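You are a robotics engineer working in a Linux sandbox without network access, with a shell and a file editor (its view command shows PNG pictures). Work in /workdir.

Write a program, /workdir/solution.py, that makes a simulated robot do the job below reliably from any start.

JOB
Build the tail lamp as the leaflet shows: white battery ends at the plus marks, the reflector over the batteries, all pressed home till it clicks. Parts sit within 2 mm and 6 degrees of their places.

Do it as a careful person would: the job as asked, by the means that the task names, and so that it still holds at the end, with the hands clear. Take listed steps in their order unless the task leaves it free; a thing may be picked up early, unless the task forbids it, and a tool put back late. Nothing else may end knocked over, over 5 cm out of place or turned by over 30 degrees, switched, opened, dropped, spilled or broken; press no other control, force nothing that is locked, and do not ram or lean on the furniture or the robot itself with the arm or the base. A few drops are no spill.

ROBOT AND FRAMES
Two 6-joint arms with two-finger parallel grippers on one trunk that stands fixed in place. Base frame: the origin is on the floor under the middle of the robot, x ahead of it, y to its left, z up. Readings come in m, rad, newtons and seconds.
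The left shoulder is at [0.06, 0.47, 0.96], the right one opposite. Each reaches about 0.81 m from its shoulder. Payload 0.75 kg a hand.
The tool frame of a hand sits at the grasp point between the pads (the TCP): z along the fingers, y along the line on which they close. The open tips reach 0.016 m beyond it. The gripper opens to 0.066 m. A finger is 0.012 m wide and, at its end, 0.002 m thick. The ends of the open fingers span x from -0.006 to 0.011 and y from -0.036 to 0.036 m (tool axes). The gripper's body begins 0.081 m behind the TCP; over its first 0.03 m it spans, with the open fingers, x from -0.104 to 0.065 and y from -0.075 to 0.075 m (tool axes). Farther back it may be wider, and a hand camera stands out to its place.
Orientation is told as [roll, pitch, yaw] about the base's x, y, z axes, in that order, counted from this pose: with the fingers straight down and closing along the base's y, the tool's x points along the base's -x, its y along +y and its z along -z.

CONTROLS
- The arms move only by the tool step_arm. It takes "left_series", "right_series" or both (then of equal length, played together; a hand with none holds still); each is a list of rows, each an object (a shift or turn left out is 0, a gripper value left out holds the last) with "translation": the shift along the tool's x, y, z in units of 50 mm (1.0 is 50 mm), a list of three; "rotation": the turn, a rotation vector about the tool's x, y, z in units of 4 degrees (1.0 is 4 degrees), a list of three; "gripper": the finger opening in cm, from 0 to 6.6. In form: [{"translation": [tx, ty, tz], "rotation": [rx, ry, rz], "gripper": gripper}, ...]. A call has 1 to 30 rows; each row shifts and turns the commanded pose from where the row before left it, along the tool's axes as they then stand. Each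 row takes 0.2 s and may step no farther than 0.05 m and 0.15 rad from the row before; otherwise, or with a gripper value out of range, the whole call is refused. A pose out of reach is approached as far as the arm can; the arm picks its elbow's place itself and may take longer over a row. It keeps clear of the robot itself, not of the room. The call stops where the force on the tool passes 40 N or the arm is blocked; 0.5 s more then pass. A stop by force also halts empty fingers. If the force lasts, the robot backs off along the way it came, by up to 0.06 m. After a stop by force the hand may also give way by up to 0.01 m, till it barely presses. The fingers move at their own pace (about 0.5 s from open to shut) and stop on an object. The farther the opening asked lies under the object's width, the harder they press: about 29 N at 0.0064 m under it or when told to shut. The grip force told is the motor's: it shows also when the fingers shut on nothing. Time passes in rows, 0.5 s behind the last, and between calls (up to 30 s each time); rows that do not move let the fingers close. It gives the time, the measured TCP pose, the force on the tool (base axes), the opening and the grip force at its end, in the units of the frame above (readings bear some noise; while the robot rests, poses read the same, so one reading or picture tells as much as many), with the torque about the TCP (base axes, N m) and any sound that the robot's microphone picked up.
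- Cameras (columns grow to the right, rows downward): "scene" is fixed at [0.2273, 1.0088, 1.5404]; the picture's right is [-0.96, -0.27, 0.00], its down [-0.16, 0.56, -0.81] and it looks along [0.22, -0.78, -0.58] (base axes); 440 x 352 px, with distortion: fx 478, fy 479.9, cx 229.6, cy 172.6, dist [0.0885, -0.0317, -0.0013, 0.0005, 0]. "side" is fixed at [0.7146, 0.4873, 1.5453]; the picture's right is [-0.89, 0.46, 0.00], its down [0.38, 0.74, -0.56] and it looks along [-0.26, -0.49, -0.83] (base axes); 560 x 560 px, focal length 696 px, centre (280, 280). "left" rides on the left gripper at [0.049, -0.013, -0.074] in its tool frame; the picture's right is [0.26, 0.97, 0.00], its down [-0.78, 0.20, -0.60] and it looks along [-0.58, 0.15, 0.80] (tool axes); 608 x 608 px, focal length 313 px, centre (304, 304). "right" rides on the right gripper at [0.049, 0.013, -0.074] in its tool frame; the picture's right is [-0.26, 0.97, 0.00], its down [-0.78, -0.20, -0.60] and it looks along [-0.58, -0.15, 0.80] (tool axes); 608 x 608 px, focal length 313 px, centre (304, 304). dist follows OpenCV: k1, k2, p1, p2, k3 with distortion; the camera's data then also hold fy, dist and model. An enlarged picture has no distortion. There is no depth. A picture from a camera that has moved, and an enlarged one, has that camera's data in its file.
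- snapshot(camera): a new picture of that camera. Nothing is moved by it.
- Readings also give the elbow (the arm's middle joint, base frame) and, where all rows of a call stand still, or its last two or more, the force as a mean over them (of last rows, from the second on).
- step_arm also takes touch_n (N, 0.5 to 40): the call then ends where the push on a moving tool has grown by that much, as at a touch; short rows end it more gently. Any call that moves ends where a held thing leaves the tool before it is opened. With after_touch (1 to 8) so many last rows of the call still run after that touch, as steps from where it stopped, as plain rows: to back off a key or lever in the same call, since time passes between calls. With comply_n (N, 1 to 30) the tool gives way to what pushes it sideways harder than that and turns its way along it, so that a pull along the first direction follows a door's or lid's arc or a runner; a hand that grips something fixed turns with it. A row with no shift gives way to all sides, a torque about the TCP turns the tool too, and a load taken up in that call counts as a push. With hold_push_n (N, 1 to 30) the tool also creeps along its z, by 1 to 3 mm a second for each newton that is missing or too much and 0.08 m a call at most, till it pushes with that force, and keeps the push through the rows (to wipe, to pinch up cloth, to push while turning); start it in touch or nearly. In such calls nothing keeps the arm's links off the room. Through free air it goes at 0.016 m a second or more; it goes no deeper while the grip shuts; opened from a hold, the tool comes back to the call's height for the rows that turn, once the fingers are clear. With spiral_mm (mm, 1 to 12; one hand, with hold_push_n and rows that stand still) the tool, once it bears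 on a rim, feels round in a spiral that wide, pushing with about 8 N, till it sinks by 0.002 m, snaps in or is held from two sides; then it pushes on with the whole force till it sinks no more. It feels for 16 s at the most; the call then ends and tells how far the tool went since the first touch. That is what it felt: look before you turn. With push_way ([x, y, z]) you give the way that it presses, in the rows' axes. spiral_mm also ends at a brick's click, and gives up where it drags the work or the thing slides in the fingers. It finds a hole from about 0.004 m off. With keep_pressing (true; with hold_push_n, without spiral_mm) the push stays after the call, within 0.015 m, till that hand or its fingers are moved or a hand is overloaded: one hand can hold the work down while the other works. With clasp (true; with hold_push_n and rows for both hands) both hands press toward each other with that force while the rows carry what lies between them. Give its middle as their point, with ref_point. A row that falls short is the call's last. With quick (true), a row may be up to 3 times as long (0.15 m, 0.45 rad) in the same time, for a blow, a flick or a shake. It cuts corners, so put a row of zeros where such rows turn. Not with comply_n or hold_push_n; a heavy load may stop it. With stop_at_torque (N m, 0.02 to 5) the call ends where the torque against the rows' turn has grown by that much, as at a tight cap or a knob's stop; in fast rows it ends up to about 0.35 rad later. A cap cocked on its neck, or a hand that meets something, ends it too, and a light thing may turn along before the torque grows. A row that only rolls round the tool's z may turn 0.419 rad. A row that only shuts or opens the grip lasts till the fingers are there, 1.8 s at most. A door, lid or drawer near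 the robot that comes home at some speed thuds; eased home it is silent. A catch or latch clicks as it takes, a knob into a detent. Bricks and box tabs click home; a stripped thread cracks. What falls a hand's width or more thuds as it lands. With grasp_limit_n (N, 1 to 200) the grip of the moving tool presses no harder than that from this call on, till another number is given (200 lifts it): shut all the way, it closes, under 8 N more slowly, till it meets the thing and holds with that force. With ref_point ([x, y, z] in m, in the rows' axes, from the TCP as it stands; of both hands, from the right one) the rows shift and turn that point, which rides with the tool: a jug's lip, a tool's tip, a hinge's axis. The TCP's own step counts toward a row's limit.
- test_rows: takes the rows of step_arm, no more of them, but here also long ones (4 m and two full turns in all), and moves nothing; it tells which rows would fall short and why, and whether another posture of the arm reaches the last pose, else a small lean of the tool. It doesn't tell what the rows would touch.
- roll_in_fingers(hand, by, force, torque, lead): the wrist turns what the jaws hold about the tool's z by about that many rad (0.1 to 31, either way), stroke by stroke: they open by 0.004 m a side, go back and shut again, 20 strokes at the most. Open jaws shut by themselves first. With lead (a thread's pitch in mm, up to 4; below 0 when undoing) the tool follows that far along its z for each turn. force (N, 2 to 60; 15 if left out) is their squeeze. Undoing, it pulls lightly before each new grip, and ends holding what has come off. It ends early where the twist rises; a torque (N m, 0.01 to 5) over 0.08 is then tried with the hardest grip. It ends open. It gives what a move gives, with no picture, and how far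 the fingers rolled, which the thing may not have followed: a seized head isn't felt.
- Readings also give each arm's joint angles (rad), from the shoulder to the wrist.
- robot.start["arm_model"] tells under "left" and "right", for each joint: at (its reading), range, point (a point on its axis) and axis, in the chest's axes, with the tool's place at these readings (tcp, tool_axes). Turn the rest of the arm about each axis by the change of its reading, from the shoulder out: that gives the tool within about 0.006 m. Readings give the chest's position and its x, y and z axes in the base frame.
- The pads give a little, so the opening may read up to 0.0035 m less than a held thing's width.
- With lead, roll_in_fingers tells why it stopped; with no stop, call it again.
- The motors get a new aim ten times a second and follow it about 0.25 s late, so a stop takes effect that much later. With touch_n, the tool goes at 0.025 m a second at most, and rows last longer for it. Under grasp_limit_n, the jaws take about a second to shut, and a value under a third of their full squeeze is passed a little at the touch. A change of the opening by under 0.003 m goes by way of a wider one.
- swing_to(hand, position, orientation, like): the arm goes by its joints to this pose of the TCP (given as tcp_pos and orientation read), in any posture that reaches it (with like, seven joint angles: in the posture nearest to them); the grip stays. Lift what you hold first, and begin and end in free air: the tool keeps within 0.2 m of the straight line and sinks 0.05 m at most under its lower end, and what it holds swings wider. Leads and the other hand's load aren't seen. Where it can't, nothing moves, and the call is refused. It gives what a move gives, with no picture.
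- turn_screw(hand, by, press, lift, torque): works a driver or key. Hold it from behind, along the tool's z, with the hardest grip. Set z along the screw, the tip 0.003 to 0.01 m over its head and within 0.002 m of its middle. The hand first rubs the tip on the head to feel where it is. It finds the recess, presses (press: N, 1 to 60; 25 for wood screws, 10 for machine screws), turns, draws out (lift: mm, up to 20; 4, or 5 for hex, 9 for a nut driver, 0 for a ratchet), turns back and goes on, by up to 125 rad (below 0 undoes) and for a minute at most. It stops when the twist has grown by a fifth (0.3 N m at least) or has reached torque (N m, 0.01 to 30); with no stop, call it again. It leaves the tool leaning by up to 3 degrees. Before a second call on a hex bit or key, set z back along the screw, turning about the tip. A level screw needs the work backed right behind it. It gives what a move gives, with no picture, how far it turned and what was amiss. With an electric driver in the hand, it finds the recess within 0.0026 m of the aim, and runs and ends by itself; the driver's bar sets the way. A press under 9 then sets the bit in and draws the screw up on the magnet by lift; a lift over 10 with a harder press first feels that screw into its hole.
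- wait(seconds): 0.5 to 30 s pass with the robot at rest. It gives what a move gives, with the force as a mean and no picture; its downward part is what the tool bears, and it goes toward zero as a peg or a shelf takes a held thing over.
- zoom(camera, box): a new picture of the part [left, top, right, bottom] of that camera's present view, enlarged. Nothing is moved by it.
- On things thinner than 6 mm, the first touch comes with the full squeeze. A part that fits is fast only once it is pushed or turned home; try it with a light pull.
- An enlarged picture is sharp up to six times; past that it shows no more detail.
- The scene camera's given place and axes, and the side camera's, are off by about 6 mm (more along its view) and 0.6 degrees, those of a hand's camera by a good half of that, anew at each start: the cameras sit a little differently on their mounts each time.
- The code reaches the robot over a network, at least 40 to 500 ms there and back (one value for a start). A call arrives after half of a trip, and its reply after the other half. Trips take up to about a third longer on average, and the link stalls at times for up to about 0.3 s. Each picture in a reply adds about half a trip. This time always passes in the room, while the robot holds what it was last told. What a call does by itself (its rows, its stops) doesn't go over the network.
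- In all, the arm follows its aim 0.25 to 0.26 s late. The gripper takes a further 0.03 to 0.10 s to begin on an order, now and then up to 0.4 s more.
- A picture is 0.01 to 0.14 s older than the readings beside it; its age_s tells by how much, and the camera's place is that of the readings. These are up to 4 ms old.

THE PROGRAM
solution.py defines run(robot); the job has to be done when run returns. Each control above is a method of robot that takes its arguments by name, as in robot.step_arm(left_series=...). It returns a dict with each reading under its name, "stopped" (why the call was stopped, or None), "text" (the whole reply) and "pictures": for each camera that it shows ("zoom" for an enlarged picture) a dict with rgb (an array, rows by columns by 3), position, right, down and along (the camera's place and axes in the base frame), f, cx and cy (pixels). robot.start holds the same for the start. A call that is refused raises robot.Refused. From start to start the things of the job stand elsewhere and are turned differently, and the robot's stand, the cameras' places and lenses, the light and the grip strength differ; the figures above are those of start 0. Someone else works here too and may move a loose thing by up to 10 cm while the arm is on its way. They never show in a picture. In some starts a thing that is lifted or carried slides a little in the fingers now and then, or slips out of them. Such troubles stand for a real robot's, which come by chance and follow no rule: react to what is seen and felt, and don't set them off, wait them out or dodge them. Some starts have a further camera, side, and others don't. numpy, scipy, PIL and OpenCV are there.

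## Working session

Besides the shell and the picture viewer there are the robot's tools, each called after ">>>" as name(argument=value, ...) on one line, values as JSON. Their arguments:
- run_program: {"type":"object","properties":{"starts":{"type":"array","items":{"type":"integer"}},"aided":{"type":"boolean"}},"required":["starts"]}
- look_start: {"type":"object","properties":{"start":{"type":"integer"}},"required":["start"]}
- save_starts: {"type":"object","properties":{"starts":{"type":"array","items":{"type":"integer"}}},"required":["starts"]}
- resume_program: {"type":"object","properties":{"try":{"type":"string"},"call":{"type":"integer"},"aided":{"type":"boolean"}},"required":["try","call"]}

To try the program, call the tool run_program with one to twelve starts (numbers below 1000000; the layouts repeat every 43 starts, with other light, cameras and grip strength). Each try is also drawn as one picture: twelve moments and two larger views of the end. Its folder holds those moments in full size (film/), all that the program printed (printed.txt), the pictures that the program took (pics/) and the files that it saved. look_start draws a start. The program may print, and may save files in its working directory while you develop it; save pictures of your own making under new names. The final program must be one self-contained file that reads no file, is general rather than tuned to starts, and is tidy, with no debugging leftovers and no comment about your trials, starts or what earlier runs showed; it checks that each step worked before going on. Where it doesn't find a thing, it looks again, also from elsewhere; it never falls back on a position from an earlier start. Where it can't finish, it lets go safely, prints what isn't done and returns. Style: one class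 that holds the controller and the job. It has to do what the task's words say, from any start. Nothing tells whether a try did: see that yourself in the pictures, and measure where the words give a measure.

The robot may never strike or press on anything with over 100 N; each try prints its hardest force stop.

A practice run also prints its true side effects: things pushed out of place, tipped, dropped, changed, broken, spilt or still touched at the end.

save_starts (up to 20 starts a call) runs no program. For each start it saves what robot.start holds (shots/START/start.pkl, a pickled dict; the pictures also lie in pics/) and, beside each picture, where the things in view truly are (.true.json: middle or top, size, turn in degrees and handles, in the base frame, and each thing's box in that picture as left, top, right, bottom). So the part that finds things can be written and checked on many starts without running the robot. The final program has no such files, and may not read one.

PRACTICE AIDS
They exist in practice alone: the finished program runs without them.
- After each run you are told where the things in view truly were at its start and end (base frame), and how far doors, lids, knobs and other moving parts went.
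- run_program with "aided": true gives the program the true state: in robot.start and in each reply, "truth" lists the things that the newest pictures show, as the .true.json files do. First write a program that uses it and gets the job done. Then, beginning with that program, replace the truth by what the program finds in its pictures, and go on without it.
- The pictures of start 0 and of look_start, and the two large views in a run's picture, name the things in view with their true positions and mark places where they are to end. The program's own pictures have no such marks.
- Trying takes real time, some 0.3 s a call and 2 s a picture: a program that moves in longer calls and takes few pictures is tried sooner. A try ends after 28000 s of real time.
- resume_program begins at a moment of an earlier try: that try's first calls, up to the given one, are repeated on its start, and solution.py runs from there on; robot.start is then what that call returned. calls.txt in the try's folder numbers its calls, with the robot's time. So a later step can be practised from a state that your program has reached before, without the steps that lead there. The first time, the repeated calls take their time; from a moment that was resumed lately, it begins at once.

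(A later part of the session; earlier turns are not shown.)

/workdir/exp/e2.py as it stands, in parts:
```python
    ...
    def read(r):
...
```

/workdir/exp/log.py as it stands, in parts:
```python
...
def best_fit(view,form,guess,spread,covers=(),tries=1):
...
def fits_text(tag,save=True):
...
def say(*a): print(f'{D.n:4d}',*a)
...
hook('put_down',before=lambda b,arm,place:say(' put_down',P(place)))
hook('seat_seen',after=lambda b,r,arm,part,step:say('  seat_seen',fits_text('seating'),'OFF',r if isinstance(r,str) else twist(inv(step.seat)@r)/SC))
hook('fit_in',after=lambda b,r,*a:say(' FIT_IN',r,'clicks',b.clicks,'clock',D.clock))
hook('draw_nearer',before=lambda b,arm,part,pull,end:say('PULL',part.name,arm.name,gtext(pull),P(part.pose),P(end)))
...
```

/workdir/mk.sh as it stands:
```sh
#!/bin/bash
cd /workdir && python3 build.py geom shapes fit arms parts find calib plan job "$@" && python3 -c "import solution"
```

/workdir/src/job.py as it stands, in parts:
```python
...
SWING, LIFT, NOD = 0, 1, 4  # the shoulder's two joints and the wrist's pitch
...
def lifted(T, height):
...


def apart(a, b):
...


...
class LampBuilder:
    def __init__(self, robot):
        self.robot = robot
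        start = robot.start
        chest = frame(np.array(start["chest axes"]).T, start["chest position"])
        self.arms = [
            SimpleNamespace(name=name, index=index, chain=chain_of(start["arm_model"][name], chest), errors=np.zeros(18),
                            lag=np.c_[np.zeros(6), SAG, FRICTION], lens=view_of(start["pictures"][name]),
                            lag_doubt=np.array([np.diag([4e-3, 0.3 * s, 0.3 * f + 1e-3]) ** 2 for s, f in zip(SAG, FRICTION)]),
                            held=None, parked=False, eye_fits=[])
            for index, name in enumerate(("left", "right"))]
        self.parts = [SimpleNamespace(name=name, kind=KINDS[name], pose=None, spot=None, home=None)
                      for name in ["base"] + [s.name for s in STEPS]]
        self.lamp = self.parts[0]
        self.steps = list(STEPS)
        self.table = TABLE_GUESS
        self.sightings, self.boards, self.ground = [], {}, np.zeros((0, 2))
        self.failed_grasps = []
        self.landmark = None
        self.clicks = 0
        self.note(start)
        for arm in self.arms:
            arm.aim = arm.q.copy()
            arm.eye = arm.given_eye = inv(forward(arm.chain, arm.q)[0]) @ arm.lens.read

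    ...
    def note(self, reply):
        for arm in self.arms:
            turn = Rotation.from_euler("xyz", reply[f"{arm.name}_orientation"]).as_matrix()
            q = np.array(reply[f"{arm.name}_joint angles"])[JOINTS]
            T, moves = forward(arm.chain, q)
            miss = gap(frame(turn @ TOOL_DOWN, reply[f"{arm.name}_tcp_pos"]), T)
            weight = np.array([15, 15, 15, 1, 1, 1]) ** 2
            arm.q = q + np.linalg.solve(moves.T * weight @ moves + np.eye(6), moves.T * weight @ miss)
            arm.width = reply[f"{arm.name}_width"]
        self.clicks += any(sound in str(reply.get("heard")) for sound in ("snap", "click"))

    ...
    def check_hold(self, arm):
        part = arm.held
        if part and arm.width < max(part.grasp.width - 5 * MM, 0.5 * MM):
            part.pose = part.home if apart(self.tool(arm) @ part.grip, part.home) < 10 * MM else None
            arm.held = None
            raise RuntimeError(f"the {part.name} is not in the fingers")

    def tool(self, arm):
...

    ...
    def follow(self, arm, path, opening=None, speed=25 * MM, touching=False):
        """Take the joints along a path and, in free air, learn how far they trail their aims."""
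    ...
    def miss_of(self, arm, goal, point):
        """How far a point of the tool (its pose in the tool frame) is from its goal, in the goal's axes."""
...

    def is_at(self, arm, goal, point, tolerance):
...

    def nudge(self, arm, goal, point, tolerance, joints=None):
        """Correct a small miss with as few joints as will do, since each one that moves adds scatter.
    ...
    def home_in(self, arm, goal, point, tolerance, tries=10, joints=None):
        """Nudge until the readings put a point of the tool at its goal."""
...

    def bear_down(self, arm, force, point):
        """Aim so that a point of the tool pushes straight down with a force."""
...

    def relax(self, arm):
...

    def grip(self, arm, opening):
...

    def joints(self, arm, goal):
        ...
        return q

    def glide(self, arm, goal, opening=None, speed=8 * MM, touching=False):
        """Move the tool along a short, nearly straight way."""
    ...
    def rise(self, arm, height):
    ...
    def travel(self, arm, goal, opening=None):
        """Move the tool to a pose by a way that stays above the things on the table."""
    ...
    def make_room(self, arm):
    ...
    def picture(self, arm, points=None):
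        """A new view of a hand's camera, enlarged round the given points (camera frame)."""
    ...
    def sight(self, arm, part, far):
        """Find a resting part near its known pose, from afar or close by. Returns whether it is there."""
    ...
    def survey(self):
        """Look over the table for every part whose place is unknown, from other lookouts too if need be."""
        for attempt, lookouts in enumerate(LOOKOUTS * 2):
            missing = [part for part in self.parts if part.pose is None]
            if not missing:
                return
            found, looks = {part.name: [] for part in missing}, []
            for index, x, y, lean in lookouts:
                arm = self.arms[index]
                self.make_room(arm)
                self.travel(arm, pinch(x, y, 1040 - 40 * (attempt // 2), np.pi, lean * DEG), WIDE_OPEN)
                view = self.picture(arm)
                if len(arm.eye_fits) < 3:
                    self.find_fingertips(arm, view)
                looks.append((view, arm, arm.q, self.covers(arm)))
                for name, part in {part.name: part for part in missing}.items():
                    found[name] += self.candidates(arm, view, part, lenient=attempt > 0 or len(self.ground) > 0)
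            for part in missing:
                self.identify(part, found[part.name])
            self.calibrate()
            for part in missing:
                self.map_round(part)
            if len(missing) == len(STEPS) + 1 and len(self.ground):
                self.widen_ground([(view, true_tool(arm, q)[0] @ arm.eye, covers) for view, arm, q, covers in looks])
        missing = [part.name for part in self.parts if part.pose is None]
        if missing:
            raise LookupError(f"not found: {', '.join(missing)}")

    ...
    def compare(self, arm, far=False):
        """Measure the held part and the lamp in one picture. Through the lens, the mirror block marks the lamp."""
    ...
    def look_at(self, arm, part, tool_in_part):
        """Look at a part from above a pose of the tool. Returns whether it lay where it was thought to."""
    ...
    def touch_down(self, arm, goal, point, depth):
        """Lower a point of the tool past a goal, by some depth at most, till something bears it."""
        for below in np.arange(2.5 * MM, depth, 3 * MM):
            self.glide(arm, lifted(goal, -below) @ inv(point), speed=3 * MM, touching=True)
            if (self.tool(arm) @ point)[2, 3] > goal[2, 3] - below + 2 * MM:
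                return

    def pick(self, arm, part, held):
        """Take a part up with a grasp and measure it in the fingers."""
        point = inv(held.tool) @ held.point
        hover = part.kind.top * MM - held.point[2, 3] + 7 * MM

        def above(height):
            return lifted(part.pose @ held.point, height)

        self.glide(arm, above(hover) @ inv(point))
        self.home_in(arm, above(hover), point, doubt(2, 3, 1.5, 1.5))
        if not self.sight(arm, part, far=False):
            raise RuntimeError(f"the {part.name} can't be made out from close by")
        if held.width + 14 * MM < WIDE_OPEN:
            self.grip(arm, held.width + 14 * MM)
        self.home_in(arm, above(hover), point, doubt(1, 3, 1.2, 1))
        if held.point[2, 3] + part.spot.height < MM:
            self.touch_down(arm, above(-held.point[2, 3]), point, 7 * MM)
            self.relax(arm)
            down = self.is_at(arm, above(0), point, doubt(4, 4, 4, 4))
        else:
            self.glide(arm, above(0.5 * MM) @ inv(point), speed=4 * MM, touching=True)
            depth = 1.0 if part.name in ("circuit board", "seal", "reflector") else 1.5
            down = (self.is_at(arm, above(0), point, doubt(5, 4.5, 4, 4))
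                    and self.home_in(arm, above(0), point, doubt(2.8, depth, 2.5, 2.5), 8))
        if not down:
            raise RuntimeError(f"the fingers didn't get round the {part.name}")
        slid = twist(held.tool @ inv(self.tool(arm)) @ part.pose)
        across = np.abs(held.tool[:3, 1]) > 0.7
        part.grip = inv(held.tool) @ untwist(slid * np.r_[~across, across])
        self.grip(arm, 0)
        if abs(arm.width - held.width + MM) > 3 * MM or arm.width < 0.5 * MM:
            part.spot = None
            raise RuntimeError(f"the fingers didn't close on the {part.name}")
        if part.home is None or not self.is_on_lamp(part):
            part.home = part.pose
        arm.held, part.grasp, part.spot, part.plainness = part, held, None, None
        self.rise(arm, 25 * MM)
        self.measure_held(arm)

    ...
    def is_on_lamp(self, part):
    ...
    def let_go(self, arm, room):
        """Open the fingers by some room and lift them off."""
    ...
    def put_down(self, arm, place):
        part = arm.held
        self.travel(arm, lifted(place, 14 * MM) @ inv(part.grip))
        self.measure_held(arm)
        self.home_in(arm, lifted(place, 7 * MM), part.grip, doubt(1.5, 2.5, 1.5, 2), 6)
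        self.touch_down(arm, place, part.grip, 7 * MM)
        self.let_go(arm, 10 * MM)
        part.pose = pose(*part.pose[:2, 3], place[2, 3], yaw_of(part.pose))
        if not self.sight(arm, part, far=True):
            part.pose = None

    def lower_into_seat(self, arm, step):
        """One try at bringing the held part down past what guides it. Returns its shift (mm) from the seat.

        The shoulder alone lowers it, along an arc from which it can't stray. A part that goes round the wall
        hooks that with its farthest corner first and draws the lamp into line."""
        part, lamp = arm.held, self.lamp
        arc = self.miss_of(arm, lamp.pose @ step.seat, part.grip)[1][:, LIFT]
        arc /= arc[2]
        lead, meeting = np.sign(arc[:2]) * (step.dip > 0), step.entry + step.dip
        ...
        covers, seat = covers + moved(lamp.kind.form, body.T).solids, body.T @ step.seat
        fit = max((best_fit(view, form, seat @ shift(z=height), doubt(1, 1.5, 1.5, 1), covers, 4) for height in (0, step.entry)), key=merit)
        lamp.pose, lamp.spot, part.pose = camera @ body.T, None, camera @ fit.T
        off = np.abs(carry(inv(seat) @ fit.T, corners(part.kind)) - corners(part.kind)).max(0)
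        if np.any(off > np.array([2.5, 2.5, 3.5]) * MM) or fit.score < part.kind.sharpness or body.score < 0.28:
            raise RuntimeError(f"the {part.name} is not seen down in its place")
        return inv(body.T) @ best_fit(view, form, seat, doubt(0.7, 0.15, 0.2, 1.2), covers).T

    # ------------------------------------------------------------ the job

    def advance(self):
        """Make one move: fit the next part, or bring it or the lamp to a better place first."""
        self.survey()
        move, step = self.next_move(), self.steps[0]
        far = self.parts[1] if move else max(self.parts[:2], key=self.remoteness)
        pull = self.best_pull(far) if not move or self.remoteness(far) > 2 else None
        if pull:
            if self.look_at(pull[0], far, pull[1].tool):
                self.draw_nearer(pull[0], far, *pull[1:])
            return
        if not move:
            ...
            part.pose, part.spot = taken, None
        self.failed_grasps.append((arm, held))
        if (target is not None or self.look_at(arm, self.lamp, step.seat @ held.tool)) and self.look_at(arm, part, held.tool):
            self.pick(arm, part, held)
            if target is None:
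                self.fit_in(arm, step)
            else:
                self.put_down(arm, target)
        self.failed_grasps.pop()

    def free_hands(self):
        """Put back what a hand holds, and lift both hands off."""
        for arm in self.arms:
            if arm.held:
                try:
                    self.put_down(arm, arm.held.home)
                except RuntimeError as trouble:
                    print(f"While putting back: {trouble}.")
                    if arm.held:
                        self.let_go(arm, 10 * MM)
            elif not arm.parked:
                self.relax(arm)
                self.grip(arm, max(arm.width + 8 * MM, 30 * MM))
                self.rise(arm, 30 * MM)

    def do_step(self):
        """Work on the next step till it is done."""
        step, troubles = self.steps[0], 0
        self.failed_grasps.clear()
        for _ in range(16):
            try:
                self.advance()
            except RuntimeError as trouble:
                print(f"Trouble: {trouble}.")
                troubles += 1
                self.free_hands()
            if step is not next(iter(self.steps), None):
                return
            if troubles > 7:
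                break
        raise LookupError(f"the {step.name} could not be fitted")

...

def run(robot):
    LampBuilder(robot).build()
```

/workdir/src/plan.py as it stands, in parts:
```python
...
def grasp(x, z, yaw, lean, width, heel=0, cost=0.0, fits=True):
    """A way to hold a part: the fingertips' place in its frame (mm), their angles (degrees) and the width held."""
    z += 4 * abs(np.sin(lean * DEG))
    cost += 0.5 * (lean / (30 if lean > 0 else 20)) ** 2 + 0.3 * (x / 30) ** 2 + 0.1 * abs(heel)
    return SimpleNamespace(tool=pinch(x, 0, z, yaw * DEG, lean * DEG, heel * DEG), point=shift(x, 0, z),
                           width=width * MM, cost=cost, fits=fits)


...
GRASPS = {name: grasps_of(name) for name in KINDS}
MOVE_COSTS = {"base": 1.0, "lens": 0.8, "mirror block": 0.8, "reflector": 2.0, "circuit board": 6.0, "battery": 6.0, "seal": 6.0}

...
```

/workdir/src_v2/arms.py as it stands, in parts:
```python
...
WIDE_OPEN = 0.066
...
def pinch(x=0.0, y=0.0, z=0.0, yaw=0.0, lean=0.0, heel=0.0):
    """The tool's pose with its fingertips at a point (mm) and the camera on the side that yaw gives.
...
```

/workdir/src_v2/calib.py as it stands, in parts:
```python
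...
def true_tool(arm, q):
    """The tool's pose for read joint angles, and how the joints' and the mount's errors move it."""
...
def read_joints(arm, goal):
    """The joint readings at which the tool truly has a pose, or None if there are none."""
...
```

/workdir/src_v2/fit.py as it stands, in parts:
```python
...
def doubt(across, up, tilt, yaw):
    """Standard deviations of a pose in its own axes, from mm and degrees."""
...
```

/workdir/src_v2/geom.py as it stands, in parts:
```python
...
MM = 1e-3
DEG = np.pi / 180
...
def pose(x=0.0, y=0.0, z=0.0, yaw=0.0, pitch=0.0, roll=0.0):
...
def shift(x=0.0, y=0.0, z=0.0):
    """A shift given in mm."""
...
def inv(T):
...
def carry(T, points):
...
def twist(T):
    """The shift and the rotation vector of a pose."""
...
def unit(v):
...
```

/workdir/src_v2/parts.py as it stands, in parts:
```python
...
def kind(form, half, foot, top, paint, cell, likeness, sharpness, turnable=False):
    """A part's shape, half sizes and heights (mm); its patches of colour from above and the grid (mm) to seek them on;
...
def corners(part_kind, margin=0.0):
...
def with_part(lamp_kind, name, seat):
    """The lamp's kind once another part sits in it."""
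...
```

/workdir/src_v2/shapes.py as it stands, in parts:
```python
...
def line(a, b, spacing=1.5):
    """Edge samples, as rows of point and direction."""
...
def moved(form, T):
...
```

View /workdir/v/a.png

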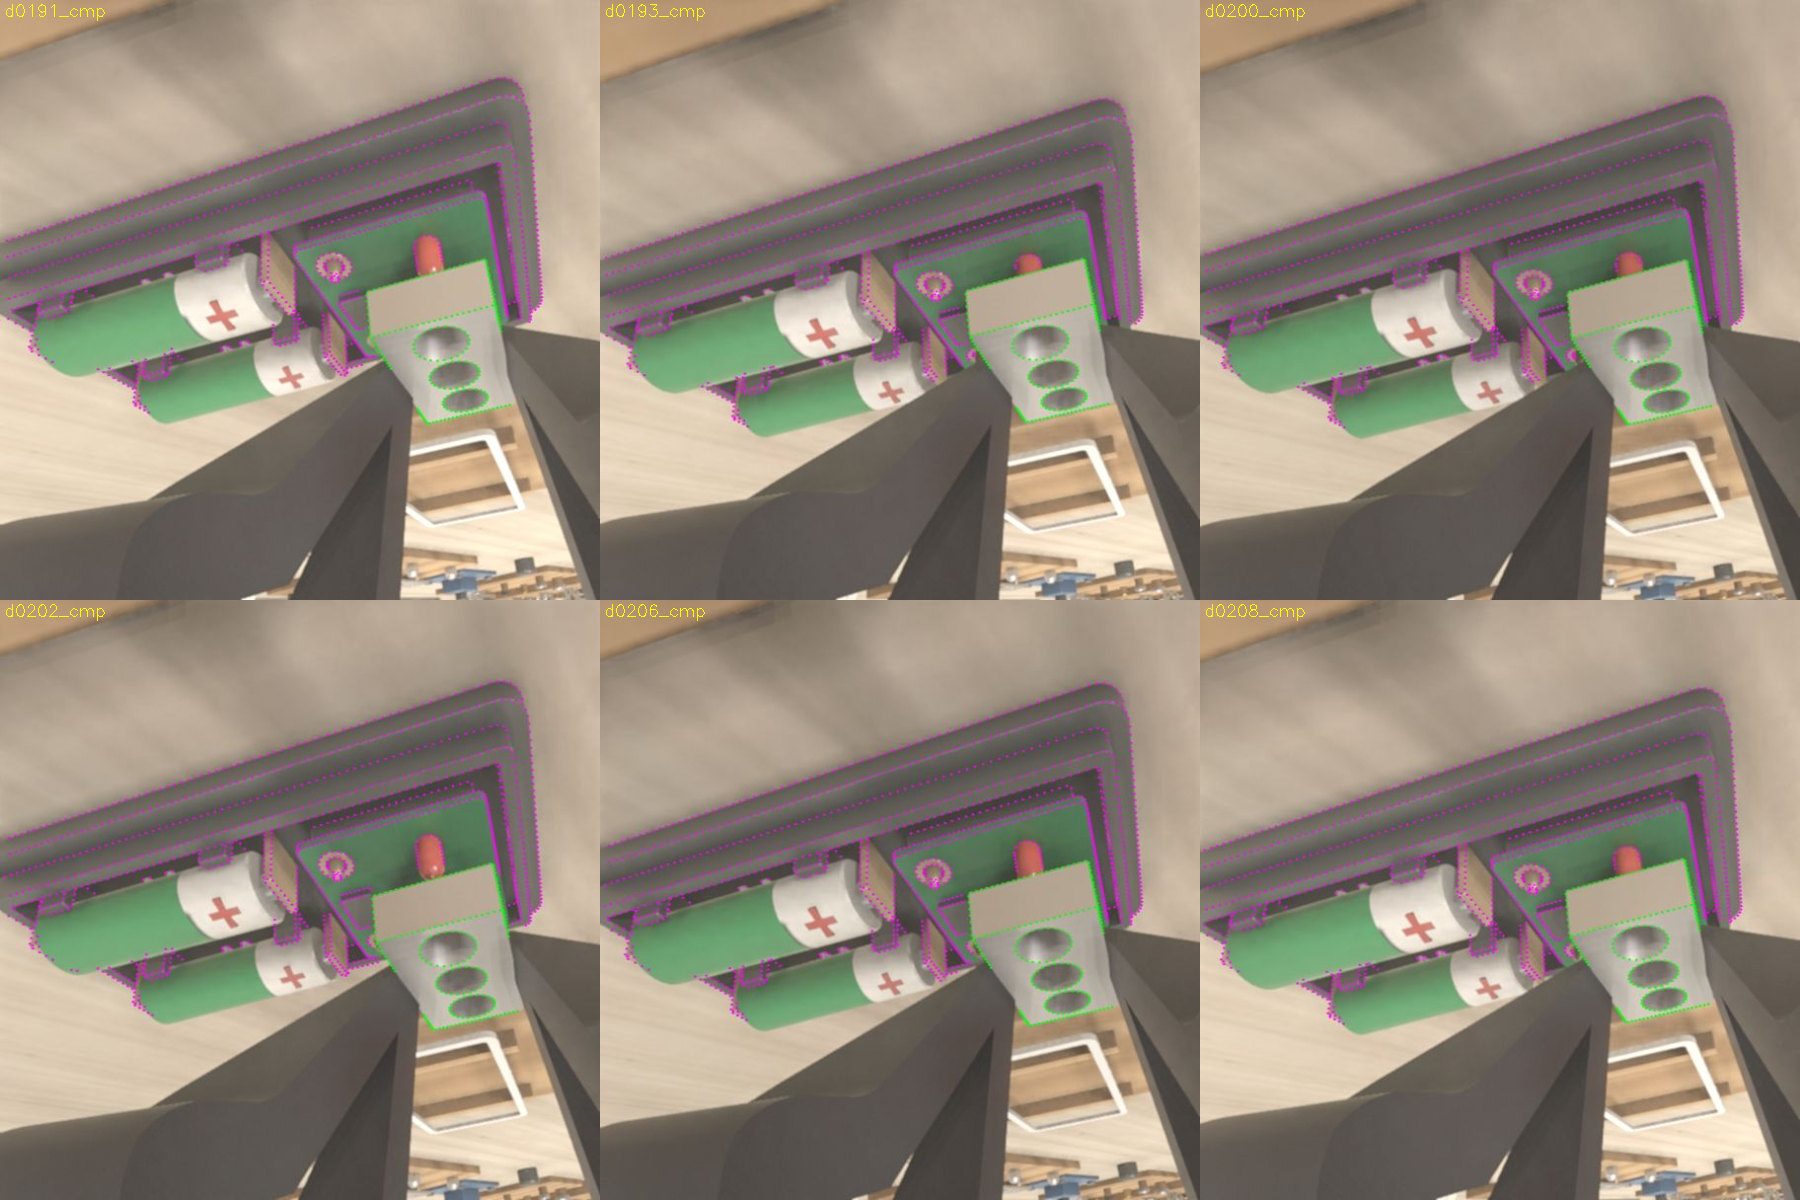

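```bash
cd /workdir && cat > bias.py <<'E'
import re,sys,glob,numpy as np
rows=[]
for f in sorted(glob.glob('runs/0*/printed.txt')):
    if int(f[5:8])<int(sys.argv[1]): continue
    mv=None;low=[]
    for l in open(f):
        m=re.search(r'MOVE (.*?) (left|right) x(\S+) yaw(\S+) lean(\S+) .*?w(\d+)',l)
        if m: mv=m.groups(); low=[]
        m=re.search(r'lowered \[(.*)\]',l)
        if m: low.append(np.array(m.group(1).split(),float))
        if 'FIT_IN None' in l and low:
            yaw=np.radians(float(mv[3])); v=np.array([np.cos(yaw),np.sin(yaw)]); s=np.array([-v[1],v[0]])
            rows.append((mv[0],f[5:-12],mv[1],mv[3],mv[4],len(low),low[-1][:2]@v,low[-1][:2]@s,low[-1][2],low[-1][0],low[-1][1]))
for r in sorted(rows): print('%-14s %-12s %-5s yaw%-4s lean%-3s tries %d  toward cam %.1f  side %.1f  z %.1f   x %.1f y %.1f'%r)
E
python3 bias.py 18
```

```text
battery        020_start11  right yaw0    lean16  tries 2  toward cam 1.1  side -0.1  z 6.4   x 1.1 y -0.1
battery        020_start11  right yaw180  lean-16 tries 3  toward cam 0.5  side -0.3  z 5.9   x -0.5 y 0.3
battery        020_start12  right yaw0    lean-0  tries 1  toward cam 0.0  side -0.2  z 5.2   x -0.0 y -0.2
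battery        020_start12  right yaw180  lean-0  tries 4  toward cam 0.1  side 0.5  z 5.2   x -0.1 y -0.5
battery        020_start2   left  yaw180  lean-0  tries 1  toward cam 0.2  side -0.1  z 5.0   x -0.2 y 0.1
battery        020_start2   left  yaw180  lean-0  tries 2  toward cam 0.1  side -0.1  z 5.2   x -0.1 y 0.1
battery        020_start4   right yaw180  lean-8  tries 1  toward cam 0.7  side 0.2  z 6.1   x -0.7 y -0.2
battery        020_start4   right yaw180  lean-8  tries 2  toward cam 0.3  side 0.2  z 4.9   x -0.3 y -0.2
battery        021_start0   left  yaw0    lean-0  tries 1  toward cam -0.3  side 0.4  z 5.1   x -0.3 y 0.4
battery        021_start0   left  yaw0    lean16  tries 1  toward cam 0.0  side 0.2  z 5.6   x -0.0 y 0.2
battery        021_start1   right yaw0    lean-0  tries 1  toward cam -0.4  side 0.0  z 5.4   x -0.4 y -0.0
battery        021_start1   right yaw180  lean8   tries 1  toward cam 0.4  side 0.0  z 4.1   x -0.4 y -0.0
battery        021_start11  right yaw180  lean16  tries 1  toward cam 0.5  side 0.0  z 5.4   x -0.5 y -0.0
battery        021_start11  right yaw180  lean16  tries 1  toward cam 0.7  side 0.1  z 5.5   x -0.7 y -0.1
battery        021_start5   right yaw180  lean8   tries 1  toward cam 0.6  side 0.0  z 2.2   x -0.6 y -0.0
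battery        021_start5   right yaw180  lean8   tries 1  toward cam 0.6  side 0.1  z 5.0   x -0.6 y -0.1
circuit board  020_start11  left  yaw180  lean-0  tries 2  toward cam 0.1  side -0.1  z 1.1   x -0.1 y 0.1
circuit board  020_start12  left  yaw-90  lean8   tries 1  toward cam 0.4  side -0.0  z 2.8   x 0.0 y -0.4
circuit board  020_start2   left  yaw180  lean-0  tries 1  toward cam -0.3  side 0.2  z 1.5   x 0.3 y -0.2
circuit board  020_start4   left  yaw-90  lean-0  tries 1  toward cam -0.2  side 0.4  z 1.4   x 0.4 y 0.2
circuit board  021_start0   left  yaw-90  lean-0  tries 1  toward cam 0.3  side 0.5  z 1.4   x 0.5 y -0.3
circuit board  021_start1   left  yaw180  lean-0  tries 1  toward cam 0.1  side 0.3  z 1.5   x -0.1 y -0.3
circuit board  021_start11  left  yaw180  lean-0  tries 2  toward cam -0.1  side -0.2  z 1.5   x 0.1 y 0.2
circuit board  021_start5   left  yaw180  lean-0  tries 1  toward cam 0.1  side -0.5  z 1.4   x -0.1 y 0.5
lens           020_start12  right yaw180  lean16  tries 2  toward cam 0.3  side 0.6  z 1.4   x -0.3 y -0.6
lens           020_start2   left  yaw180  lean-0  tries 1  toward cam -0.6  side 0.3  z 1.3   x 0.6 y -0.3
lens           020_start4   right yaw0    lean16  tries 1  toward cam 0.7  side 0.7  z 1.4   x 0.7 y 0.7
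lens           021_start1   right yaw180  lean8   tries 1  toward cam -0.1  side 1.1  z 1.3   x 0.1 y -1.1
lens           021_start11  right yaw180  lean16  tries 1  toward cam 0.1  side 0.0  z 1.2   x -0.1 y 0.0
lens           021_start5   left  yaw0    lean32  tries 1  toward cam -0.1  side 0.8  z 1.5   x -0.1 y 0.8
mirror block   020_start12  right yaw90   lean-0  tries 1  toward cam -0.4  side 0.3  z 0.5   x -0.3 y -0.4
mirror block   020_start2   left  yaw90   lean16  tries 1  toward cam 0.3  side -0.1  z 0.3   x 0.1 y 0.3
mirror block   020_start4   right yaw0    lean-0  tries 1  toward cam -0.3  side 0.1  z 0.3   x -0.3 y 0.1
mirror block   021_start0   right yaw90   lean32  tries 4  toward cam 0.9  side -0.6  z 0.3   x 0.6 y 0.9
mirror block   021_start1   left  yaw180  lean24  tries 1  toward cam 0.1  side 0.6  z 0.2   x -0.1 y -0.6
mirror block   021_start11  left  yaw90   lean8   tries 1  toward cam -0.4  side -0.2  z 1.4   x 0.2 y -0.4
mirror block   021_start5   left  yaw90   lean-0  tries 1  toward cam -0.4  side -0.0  z 1.2   x -0.0 y -0.4
reflector      020_start12  right yaw0    lean8   tries 1  toward cam -0.3  side -0.5  z 1.4   x -0.3 y -0.5
reflector      020_start2   left  yaw180  lean-0  tries 1  toward cam -0.5  side 0.9  z 2.2   x 0.5 y -0.9
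reflector      020_start4   left  yaw180  lean-0  tries 1  toward cam 0.2  side 0.1  z 0.4   x -0.2 y -0.1
reflector      021_start1   left  yaw180  lean-0  tries 1  toward cam 0.3  side -0.5  z 1.7   x -0.3 y 0.5
reflector      021_start11  left  yaw0    lean-0  tries 1  toward cam 0.1  side 0.7  z 2.0   x 0.1 y 0.7
reflector      021_start5   left  yaw90   lean8   tries 1  toward cam -0.0  side 0.2  z 1.1   x -0.2 y -0.0
seal           020_start12  right yaw0    lean-0  tries 1  toward cam 0.6  side -0.6  z 3.0   x 0.6 y -0.6
seal           020_start2   left  yaw180  lean-0  tries 1  toward cam 0.6  side 0.6  z 2.6   x -0.6 y -0.6
seal           020_start4   left  yaw180  lean-0  tries 3  toward cam 0.7  side -0.4  z 2.8   x -0.7 y 0.4
seal           021_start1   left  yaw180  lean-0  tries 3  toward cam -0.2  side 0.5  z 3.3   x 0.2 y -0.5
seal           021_start11  left  yaw0    lean-0  tries 1  toward cam -0.2  side 0.2  z 2.1   x -0.2 y 0.2
seal           021_start5   left  yaw0    lean8   tries 2  toward cam 0.5  side 0.1  z 3.6   x 0.5 y 0.1
```

```bash
cd /workdir && cp -r src src_v3 && python3 - <<'E'
import re
p='src/job.py'; s=open(p).read()
def rep(a,b,n=1):
    global s
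    assert s.count(a)==n,(a,s.count(a))
    s=s.replace(a,b)
rep("        self.clicks = 0\n","        self.clicked = False\n")
rep("""self.clicks += any(sound""","""self.clicked |= any(sound""")
rep('''            part.pose = part.home if apart(self.tool(arm) @ part.grip, part.home) < 10 * MM else None
''','''            here, places = self.tool(arm) @ part.grip, [part.home]
            if part is not self.lamp and self.lamp.pose is not None:
                places.append(self.lamp.pose @ self.steps[0].seat @ shift(z=self.steps[0].entry / 2))
            part.pose = next((place for place in places if apart(here, place) < 10 * MM), None)
''')
rep('''                arm = self.arms[index]
                self.make_room(arm)
                self.travel(arm, pinch(x, y, 1040 - 40 * (attempt // 2), np.pi, lean * DEG), WIDE_OPEN)
''','''                arm, lookout = self.arms[index], pinch(x, y, 1040 - 40 * (attempt // 2), np.pi, lean * DEG)
                if read_joints(arm, lookout) is None:
                    continue
                self.make_room(arm)
                self.travel(arm, lookout, WIDE_OPEN)
''')
rep('''        """Lower a point of the tool past a goal, by some depth at most, till something bears it."""''',
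    '''        """Lower a point of the tool past a goal, by some depth at most, till something bears it there."""''')
rep('''            if (self.tool(arm) @ point)[2, 3] > goal[2, 3] - below + 2 * MM:
                return
''','''            if 2 * MM - below < (self.tool(arm) @ point - goal)[2, 3] < 1.5 * MM:
                return
''')
a=s.index("        if held.point[2, 3] + part.spot.height < MM:"); b=s.index("        slid = twist(held.tool")
s=s[:a]+'''        if not self.reach_round(arm, part, held):
            raise RuntimeError(f"the fingers didn't get round the {part.name}")
'''+s[b:]
rep('''    def pick(self, arm, part, held):''','''    def reach_round(self, arm, part, held):
        """Lower the open fingers beside a part, but not as far as the base under it. Returns whether they got there."""
        goal, point = part.pose @ held.point, inv(held.tool) @ held.point
        if self.is_on_lamp(part):
            goal = lifted(goal, max((self.lamp.pose - part.pose)[2, 3] + 6.2 * MM - held.low, 0))
        elif part.spot.height + held.low < 2 * MM:
            self.touch_down(arm, lifted(goal, -held.low), point, 9 * MM)
            self.relax(arm)
            return self.is_at(arm, lifted(goal, -held.low), point, doubt(5, 2.5, 4, 4))
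        self.glide(arm, lifted(goal, 0.5 * MM) @ inv(point), speed=4 * MM, touching=True)
        short = (self.tool(arm) @ point - goal)[2, 3]
        if short > 3.5 * MM:
            self.glide(arm, lifted(goal, -min(short - 2 * MM, 5 * MM)) @ inv(point), speed=4 * MM, touching=True)
        return (self.is_at(arm, goal, point, doubt(5, 4.5, 4, 4))
                and self.home_in(arm, goal, point, doubt(2.8, DEPTH_PLAY.get(part.name, 1), 2.5, 2.5), 8))

    def pick(self, arm, part, held):''')
rep('''        if part.home is None or not self.is_on_lamp(part):
            part.home = part.pose
        arm.held, part.grasp, part.spot, part.plainness = part, held, None, None
''','''        arm.held, part.home, part.grasp, part.spot, part.plainness = part, part.pose, held, None, None
''')
rep("self.touch_down(arm, place, part.grip, 7 * MM)","self.touch_down(arm, place, part.grip, 9 * MM)")
a=s.index("    def lower_into_seat("); b=s.index("    # ------------------------------------------------------------ the job")
s=s[:a]+'''    def lower_into_seat(self, arm, step, seat):
        """One try at bringing the held part down past what guides it. Returns its shift (mm) from the seat.

        The shoulder alone lowers it, along an arc from which it can't stray. A part that goes round the wall
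        hooks that with its farthest corner first and draws the lamp into line."""
        part, lamp = arm.held, self.lamp
        arc = self.miss_of(arm, lamp.pose @ seat, part.grip)[1][:, LIFT]
        arc /= arc[2]
        lead, meeting = np.sign(arc[:2]) * (step.dip > 0), step.entry + step.dip
        pitch, roll = step.dip / (2 * part.kind.half) * lead * [1, -1]

        def on_arc(height, aside=0.4 * step.dip + 0.4):
            way = arc[:2] * (height - meeting) + aside * lead
            return lamp.pose @ seat @ shift(*way, height) @ pose(pitch=pitch, roll=roll)

        def within(across, up, turns):
            box = np.diag(np.r_[across * MM, across * MM, 0, turns])
            box[:, 2] = arc * up * MM
            return box

        def place_now():
            return -self.miss_of(arm, lamp.pose @ seat, part.grip)[0][:3] / MM

        def sink(height):
            turn = (height - place_now()[2]) * MM / true_tool(arm, arm.q)[1][2, LIFT]
            self.follow(arm, [arm.q + turn * np.eye(6)[LIFT]], speed=1.5 * MM, touching=True)

        def settle(x=0.0, y=0.0):
            goal = lamp.pose @ seat @ shift(x, y)
            self.follow(arm, [self.joints(arm, goal @ inv(part.grip))], speed=1.5 * MM, touching=True)

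        hover, loose = meeting + 3.5, np.ones(3)
        turns = np.minimum(np.r_[0.45 / part.kind.half[::-1], 0.7 * step.play / part.kind.half.max()], 1.2 * DEG)
        self.glide(arm, on_arc(hover + 1) @ inv(part.grip), speed=4 * MM)
        for _ in range(5):
            self.home_in(arm, on_arc(hover), part.grip, within(step.play, 2.2, turns))
            self.compare(arm)
            if self.is_at(arm, on_arc(hover), part.grip, 1.3 * within(step.play, 2.2, turns)):
                break
        if step.dip:
            hook = step.entry + 0.3 * step.dip
            self.home_in(arm, on_arc(hook), part.grip, within(50, 0.25 * step.dip, loose), 7, [LIFT])
            self.nudge(arm, on_arc(place_now()[2], -1.4), part.grip, doubt(1, 9, 9, 9), [SWING, NOD])
            sink(step.dip - 1.5)
            settle(*place_now()[:2] - 1.2 * lead - step.dip * arc[:2])
            lamp.pose = lamp.pose @ shift(*place_now()[:2])
        else:
            sink(step.entry - 4)
            if 3 < place_now()[2] < step.entry - 1.5:
                settle()
        self.compare(arm, far=True)
        return place_now()

    def press_home(self, arm, step):
        """Press harder and harder till the part clicks; one that has no catch must be seen to be down."""
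        for force in (6, 12, 19) if step.clicks else (10,):
            if not self.clicked:
                self.bear_down(arm, force, arm.held.grip)
        self.relax(arm)
        if step.clicks:
            return self.clicked
        down = self.seat_seen(arm, arm.held, step, step.entry - 1.2) is not None
        arm.held.grip = inv(self.tool(arm)) @ arm.held.pose
        return down

    def fit_in(self, arm, step):
        """Bring the held part to its seat and press it home. Later tries aim off along the line of sight."""
        part, lamp = arm.held, self.lamp

        def high():
            return lamp.pose @ step.seat @ shift(z=step.entry + step.dip + 14)

        self.travel(arm, high() @ inv(part.grip))
        sightline = unit((inv(part.grip) @ arm.eye)[:2, 3])
        for off in (0, 0, 1.5, -1.5, 0, 3, -3):
            self.compare(arm, far=True)
            self.home_in(arm, high(), part.grip, doubt(2.5, 14, 2, 2), 4)
            x, y, height = self.lower_into_seat(arm, step, step.seat @ shift(*off * step.play * sightline))
            inside = height < max(step.entry - 1.8, 3) and max(abs(x), abs(y)) < 1.8
            if (inside or self.clicked) and self.press_home(arm, step):
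                return self.let_go(arm, 1.5 * MM if part.name == "circuit board" else 6 * MM)
            self.rise(arm, (step.entry + step.dip + 12 - min(height, step.entry)) * MM)
        raise RuntimeError(f"the {part.name} didn't go home")

    def seat_seen(self, arm, part, step, height):
        """A part's pose in the lamp, if it is seen in its place with no corner above a height (mm); else None."""
        lamp, camera, covers, form = self.lamp, self.camera(arm), self.covers(arm, False), part.kind.form
        guess = inv(camera) @ lamp.pose
        view = self.picture(arm, carry(guess, corners(lamp.kind, 8)))
        body = best_fit(view, lamp.kind.form, guess, doubt(3.5, 1.5, 0.8, 2), covers + moved(form, guess @ step.seat).solids, 8)
        covers, seat = covers + moved(lamp.kind.form, body.T).solids, body.T @ step.seat
        fit = max((best_fit(view, form, seat @ shift(z=z), doubt(1, 1.5, 2, 1), covers, 4)
                   for z in np.linspace(0, step.entry, 3)), key=merit)
        lamp.pose, lamp.spot, part.pose, part.spot = camera @ body.T, None, camera @ fit.T, None
        off = np.abs(carry(inv(seat) @ fit.T, corners(part.kind)) - corners(part.kind)).max(0)
        if np.any(off > np.array([2.5, 2.5, height]) * MM) or fit.score < part.kind.sharpness or body.score < 0.28:
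            return None
        return inv(body.T) @ best_fit(view, form, seat, doubt(0.7, 0.15, 0.2, 1.2), covers).T

    def tick_off(self, arm):
        """End the present step if its part has clicked or is seen down in its place. Returns whether it has."""
        step, part, lamp = self.steps[0], self.parts[1], self.lamp
        seat = (step.seat if self.clicked else None) if step.clicks else self.seat_seen(arm, part, step, 3.5)
        if seat is None:
            return False
        lamp.kind = with_part(lamp.kind, part.name, seat)
        if part.name == "mirror block":
            self.landmark = moved(part.kind.form, seat)
        del self.steps[0], self.parts[1]
        return True

'''+s[b:]
a=s.index("        self.failed_grasps.append((arm, held))"); b=s.index("def run(robot):")
s=s[:a]+'''        self.failed_grasps.append((arm, held))
        if (target is not None or self.look_at(arm, self.lamp, step.seat @ held.tool)) and self.look_at(arm, part, held.tool):
            if self.is_on_lamp(part) and self.tick_off(arm):
                return
            self.pick(arm, part, held)
            if target is not None:
                self.put_down(arm, target)
            else:
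                self.fit_in(arm, step)
                if not self.tick_off(arm):
                    raise RuntimeError(f"the {part.name} is not seen down in its place")
        self.failed_grasps.pop()

    def free_hand(self, arm):
        """Put back what a hand holds, unless it has clicked home, and lift the hand off."""
        if arm.held and not self.clicked:
            self.attempt(self.put_down, arm, arm.held.home)
        if arm.held:
            self.let_go(arm, 10 * MM)
        elif not arm.parked:
            self.relax(arm)
            self.grip(arm, max(arm.width + 8 * MM, 30 * MM))
            self.rise(arm, 30 * MM)

    def attempt(self, action, *arguments):
        """Do something that may go wrong. Returns whether it went well."""
        try:
            action(*arguments)
            return True
        except (RuntimeError, ValueError, self.robot.Refused) as trouble:
            print(f"Trouble: {trouble}.")
            return False

    def do_step(self):
        """Work on the next step till it is done."""
        step, left, troubles = self.steps[0], len(self.steps), 0
        self.failed_grasps, self.clicked = [], False
        for _ in range(18):
            if not self.attempt(self.advance):
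                troubles += 1
                for arm in self.arms:
                    self.attempt(self.free_hand, arm)
            if len(self.steps) < left or self.clicked and step.clicks and self.tick_off(None):
                return
            if troubles > 9:
                break
        raise LookupError(f"the {step.name} could not be fitted")

    def build(self):
        try:
            while self.steps:
                self.do_step()
        except LookupError as trouble:
            print(f"Giving up: {trouble}.")
        for arm in self.arms:
            self.attempt(self.park, arm)
        print(f"Not done: {', '.join(step.name for step in self.steps)}." if self.steps else "The lamp is built.")


'''+s[b:]
open(p,'w').write(s)

p='src/plan.py'; s=open(p).read()
rep('''    z += 4 * abs(np.sin(lean * DEG))
''','''    low, z = z * MM, z + 4 * abs(np.sin(lean * DEG))
''')
rep('''width=width * MM, cost=cost''','''low=low, width=width * MM, cost=cost''')
rep('''MOVE_COSTS =''','''DEPTH_PLAY = {"base": 1.5, "battery": 1.5, "mirror block": 2, "lens": 3}  # mm that the fingertips may be too high or low
MOVE_COSTS =''')
open(p,'w').write(s)

p='exp/log.py'; s=open(p).read()
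rep("hook('seat_seen',after=lambda b,r,arm,part,step:say('  seat_seen',fits_text('seating'),'OFF',r if isinstance(r,str) else","hook('seat_seen',after=lambda b,r,arm,part,step,h:say('  seat_seen',fits_text('seating'),'OFF',r if r is None or isinstance(r,str) else")
rep("'clicks',b.clicks","'clicked',b.clicked")
open(p,'w').write(s)
E
./mk.sh exp/log.py && grep -n "clicks\b" src/job.py
```

```text
704:        """Press harder and harder till the part clicks; one that has no catch must be seen to be down."""
705:        for force in (6, 12, 19) if step.clicks else (10,):
709:        if step.clicks:
752:        seat = (step.seat if self.clicked else None) if step.clicks else self.seat_seen(arm, part, step, 3.5)
820:            if len(self.steps) < left or self.clicked and step.clicks and self.tick_off(None):
```

```bash
cd /workdir && python3 - <<'E'
import re
p='src/job.py'; s=open(p).read()
def rep(a,b,n=1):
    global s
    assert s.count(a)==n,(a,s.count(a))
    s=s.replace(a,b)
rep("        self.clicked = False\n","        self.seated = None  # the pose in the lamp of the present step's part, once it is home\n")
rep('''        self.clicked |= any(sound in str(reply.get("heard")) for sound in ("snap", "click"))
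''','''        if self.steps and self.steps[0].clicks and any(sound in str(reply.get("heard")) for sound in ("snap", "click")):
            self.seated = self.steps[0].seat
''')
a=s.index("    def press_home("); b=s.index("    def fit_in(")
s=s[:a]+'''    def press_home(self, arm, step):
        """Press harder and harder till the part clicks; one that has no catch must be seen to be down."""
        for force in (6, 12, 19) if step.clicks else (10,):
            if self.seated is None:
                self.bear_down(arm, force, arm.held.grip)
        self.relax(arm)
        return (self.seated if step.clicks else self.seat_seen(arm, arm.held, step, step.entry - 1.2)) is not None

'''+s[b:]
rep("if (inside or self.clicked) and self.press_home(arm, step):\n                return self.let_go(arm, 1.5 * MM if part.name == \"circuit board\" else 6 * MM)\n",
    "if (inside or self.seated is not None) and self.press_home(arm, step):\n                break\n")
rep('''        raise RuntimeError(f"the {part.name} didn't go home")
''','''        else:
            raise RuntimeError(f"the {part.name} didn't go home")
        self.let_go(arm, 1.5 * MM if part.name == "circuit board" else 6 * MM)
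        if not step.clicks:
            self.seated = self.seat_seen(arm, part, step, 3.5)
        if self.seated is None:
            raise RuntimeError(f"the {part.name} is not seen down in its place")
''')
a=s.index("        lamp.pose, lamp.spot, part.pose, part.spot = camera @ body.T"); b=s.index("    # ------------------------------------------------------------ the job")
s=s[:a]+'''        if fit.score < part.kind.sharpness or body.score < 0.28:
            return None
        lamp.pose, lamp.spot, part.pose, part.spot, part.grip = camera @ body.T, None, camera @ fit.T, None, arm.eye @ fit.T
        off = np.abs(carry(inv(seat) @ fit.T, corners(part.kind)) - corners(part.kind)).max(0)
        if np.any(off > np.array([2.5, 2.5, height]) * MM):
            return None
        return inv(body.T) @ best_fit(view, form, seat, doubt(0.7, 0.15, 0.2, 1.2), covers).T

'''+s[b:]
rep('''            if self.is_on_lamp(part) and self.tick_off(arm):
                return
            self.pick(arm, part, held)
            if target is not None:
                self.put_down(arm, target)
            else:
                self.fit_in(arm, step)
                if not self.tick_off(arm):
                    raise RuntimeError(f"the {part.name} is not seen down in its place")
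''','''            if part is not self.lamp and not step.clicks and apart(part.pose, self.lamp.pose @ step.seat) < 5 * MM:
                self.seated = self.seat_seen(arm, part, step, 3.5)
                if self.seated is not None:
                    return
            self.pick(arm, part, held)
            if target is None:
                self.fit_in(arm, step)
            else:
                self.put_down(arm, target)
''')
rep("if arm.held and not self.clicked:","if arm.held and self.seated is None:")
a=s.index("    def do_step("); b=s.index("    def build(")
s=s[:a]+'''    def do_step(self):
        """Work on the next step till it is done."""
        part, troubles = self.parts[1], 0
        self.failed_grasps, self.seated = [], None
        for _ in range(18):
            if not self.attempt(self.advance):
                troubles += 1
                for arm in self.arms:
                    self.attempt(self.free_hand, arm)
            if self.seated is not None or troubles > 9:
                break
        if self.seated is None:
            raise LookupError(f"the {part.name} could not be fitted")
        self.lamp.kind = with_part(self.lamp.kind, part.name, self.seated)
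        if part.name == "mirror block":
            self.landmark = moved(part.kind.form, self.seated)
        del self.steps[0], self.parts[1]

'''+s[b:]
open(p,'w').write(s)
p='exp/log.py'; s=open(p).read()
rep("'clicked',b.clicked","'seated',b.seated is not None")
open(p,'w').write(s)
E
./mk.sh exp/log.py && python3 -m pyflakes solution.py 2>/dev/null | head; sed -n 535,640p src/job.py; cat t7.py | head -40
```

```text
        ways = np.array([(r * np.cos(a), r * np.sin(a), 0) for r in (30, 45, 60, 80, 100) for a in np.arange(24) * 15 * DEG]) * MM
        ends, halfway = (np.array([pose(*share * way) @ part.pose for way in ways]) for share in (1, 0.5))
        free = has_room(part.name, ends, self.ground, obstacles, (6, 12)) & has_room(part.name, halfway, self.ground, obstacles, (2, 2))
        costs = holding_costs(self.arms, pulls, np.concatenate([[part.pose], ends]))
        remote = holding_costs(self.arms, GRASPS[part.name], ends).min(0)
        costs = (costs[:, :1] + costs[:, 1:] + np.tile([crowding(g, part.pose, obstacles) for g in pulls], 2)[:, None]
                 + 3 * remote + 10 * np.linalg.norm(ways, axis=1))
        costs[:, ~free | (remote > self.remoteness(part) - 0.3)] = np.inf
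        row, column = np.unravel_index(costs.argmin(), costs.shape)
        if not np.isfinite(costs[row, column]):
            return None
        return self.arms[row // len(pulls)], pulls[row % len(pulls)], ends[column]

    # ------------------------------------------------------------ handling

    def look_at(self, arm, part, tool_in_part):
        """Look at a part from above a pose of the tool. Returns whether it lay where it was thought to."""
        expected = part.pose
        lack = part.kind.top * MM + 45 * MM - carry(tool_in_part, TIP)[2]
        self.make_room(arm)
        for more in (0, 50 * MM):
            self.travel(arm, lifted(expected @ tool_in_part, lack + more), WIDE_OPEN)
            if self.sight(arm, part, far=True):
                return apart(part.pose, expected) < 20 * MM and turn_between(part.pose, expected) < 12 * DEG
        part.pose = part.spot = None
        raise RuntimeError(f"the {part.name} is not where it was")

    def touch_down(self, arm, goal, point, depth):
        """Lower a point of the tool past a goal, by some depth at most, till something bears it there."""
        for below in np.arange(2.5 * MM, depth, 3 * MM):
            self.glide(arm, lifted(goal, -below) @ inv(point), speed=3 * MM, touching=True)
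            if 2 * MM - below < (self.tool(arm) @ point - goal)[2, 3] < 1.5 * MM:
                return

    def reach_round(self, arm, part, held):
        """Lower the open fingers beside a part, but not as far as the base under it. Returns whether they got there."""
        goal, point = part.pose @ held.point, inv(held.tool) @ held.point
        if self.is_on_lamp(part):
            goal = lifted(goal, max((self.lamp.pose - part.pose)[2, 3] + 6.2 * MM - held.low, 0))
        elif part.spot.height + held.low < 2 * MM:
            self.touch_down(arm, lifted(goal, -held.low), point, 9 * MM)
            self.relax(arm)
            return self.is_at(arm, lifted(goal, -held.low), point, doubt(5, 2.5, 4, 4))
        self.glide(arm, lifted(goal, 0.5 * MM) @ inv(point), speed=4 * MM, touching=True)
        short = (self.tool(arm) @ point - goal)[2, 3]
        if short > 3.5 * MM:
            self.glide(arm, lifted(goal, -min(short - 2 * MM, 5 * MM)) @ inv(point), speed=4 * MM, touching=True)
        return (self.is_at(arm, goal, point, doubt(5, 4.5, 4, 4))
                and self.home_in(arm, goal, point, doubt(2.8, DEPTH_PLAY.get(part.name, 1), 2.5, 2.5), 8))

    def pick(self, arm, part, held):
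        """Take a part up with a grasp and measure it in the fingers."""
        point = inv(held.tool) @ held.point
        hover = part.kind.top * MM - held.point[2, 3] + 7 * MM

        def above(height):
            return lifted(part.pose @ held.point, height)

        self.glide(arm, above(hover) @ inv(point))
        self.home_in(arm, above(hover), point, doubt(2, 3, 1.5, 1.5))
        if not self.sight(arm, part, far=False):
            raise RuntimeError(f"the {part.name} can't be made out from close by")
        if held.width + 14 * MM < WIDE_OPEN:
            self.grip(arm, held.width + 14 * MM)
        self.home_in(arm, above(hover), point, doubt(1, 3, 1.2, 1))
        if not self.reach_round(arm, part, held):
            raise RuntimeError(f"the fingers didn't get round the {part.name}")
        slid = twist(held.tool @ inv(self.tool(arm)) @ part.pose)
        across = np.abs(held.tool[:3, 1]) > 0.7
        part.grip = inv(held.tool) @ untwist(slid * np.r_[~across, across])
        self.grip(arm, 0)
        if abs(arm.width - held.width + MM) > 3 * MM or arm.width < 0.5 * MM:
            part.spot = None
            raise RuntimeError(f"the fingers didn't close on the {part.name}")
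        arm.held, part.home, part.grasp, part.spot, part.plainness = part, part.pose, held, None, None
        self.rise(arm, 25 * MM)
        self.measure_held(arm)

    def draw_nearer(self, arm, part, pull, end):
        """Slide a part over the table with the closed fingertips pressed on its top."""
        way, point = end[:3, 3] - part.pose[:3, 3], inv(pull.tool) @ pull.point
        start = part.pose @ pull.point
        self.glide(arm, lifted(start, 8 * MM) @ inv(point), 0)
        self.home_in(arm, lifted(start, 8 * MM), point, doubt(1.5, 3, 3, 3), 4)
        self.touch_down(arm, start, point, 17 * MM)
        start = lifted(start, (self.tool(arm) @ point - start)[2, 3] - 12 * MM)
        path = [self.joints(arm, pose(*share * way) @ start @ inv(point)) for share in np.linspace(0, 1, 5)]
        self.follow(arm, path, speed=6 * MM, touching=True)
        part.pose, part.spot = pose(*way) @ part.pose, None
        self.relax(arm)
        self.rise(arm, 25 * MM)
        self.look_at(arm, part, pull.tool)

    def is_on_lamp(self, part):
        return part is not self.lamp and clearance(part.pose[:3, 3], [(self.lamp.pose, self.lamp.kind.half, 0)]) < 0

    def let_go(self, arm, room):
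        """Open the fingers by some room and lift them off."""
        part = arm.held
        self.relax(arm)
        part.pose, arm.held = self.tool(arm) @ part.grip, None
        self.grip(arm, part.grasp.width + room)
        self.rise(arm, 22 * MM)
        self.follow(arm, [self.raised(arm, arm.q, 25 * MM)], WIDE_OPEN)

    def put_down(self, arm, place):
from sv import *
from job import *
from lay import things
import time
def world(n,rng=None):
    s=pickle.load(open(f'shots/{n}/start.pkl','rb')); b=LampBuilder(SimpleNamespace(start=s))
    th=[t for t in things(n) if t['name'] in NAMES]
    for p in b.parts:
        t=next(t for t in th if NAMES[t['name']]==p.name); th.remove(t)
        p.pose=pose(*t['centre'][:2],.757 if p.name=='battery' else t['foot_top_z'][0],t['yaw']*DEG); p.spot=SimpleNamespace(height=p.pose[2,3]-.74); b.map_round(p)
    near,left=b.ground[:,0].min(),b.ground[:,1].max(); b.ground=np.vstack([b.ground,[near,left+.14],[near+.178,left+.14]])
    return b
if __name__=='__main__':
  for n in map(int,sys.argv[1:]):
    try: b=world(n)
    except StopIteration: print(n,'incomplete'); continue
    t0=time.time(); out=[]
    for k in range(20):
        if not b.steps: break
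        move=b.next_move(); far=b.parts[1] if move else max(b.parts[:2],key=b.remoteness)
        pull=b.best_pull(far) if not move or b.remoteness(far)>2 else None
        if pull:
            out.append(f"PULL {far.name[:4]}:{pull[0].name[0]}{np.degrees(np.arcsin(-pull[1].tool[2,0])):.0f}({inverse(pull[0].chain,far.pose@pull[1].tool)[2]:.2f}){(pull[2]-far.pose)[:2,3]*1000}"); far.pose=pull[2]; continue
        if not move: out.append('NO WAY'); break
        part,arm,g,taken,target=move
        lean=np.degrees(np.arcsin(-g.tool[2,0])); q1=inverse(arm.chain,taken@g.tool)[2]
        dest=target if target is not None else b.lamp.pose@b.steps[0].seat; q2=inverse(arm.chain,dest@g.tool)[2]
        out.append(f"{part.name[:4]}:{arm.name[0]}{lean:.0f}({q1:.2f},{q2:.2f})"+(f">[{dest[0,3]:.2f},{dest[1,3]:.2f},{yaw_of(dest)/DEG:.0f}]" if target is not None else '')+('!' if not g.fits else ''))
        if target is None: b.steps.pop(0); b.parts.remove(part)
        else: part.pose=target
    print(n,f'{(time.time()-t0)/k:.1f}s',' '.join(out),flush=True)
```

```bash
cd /workdir && nproc
```

```text
2
```

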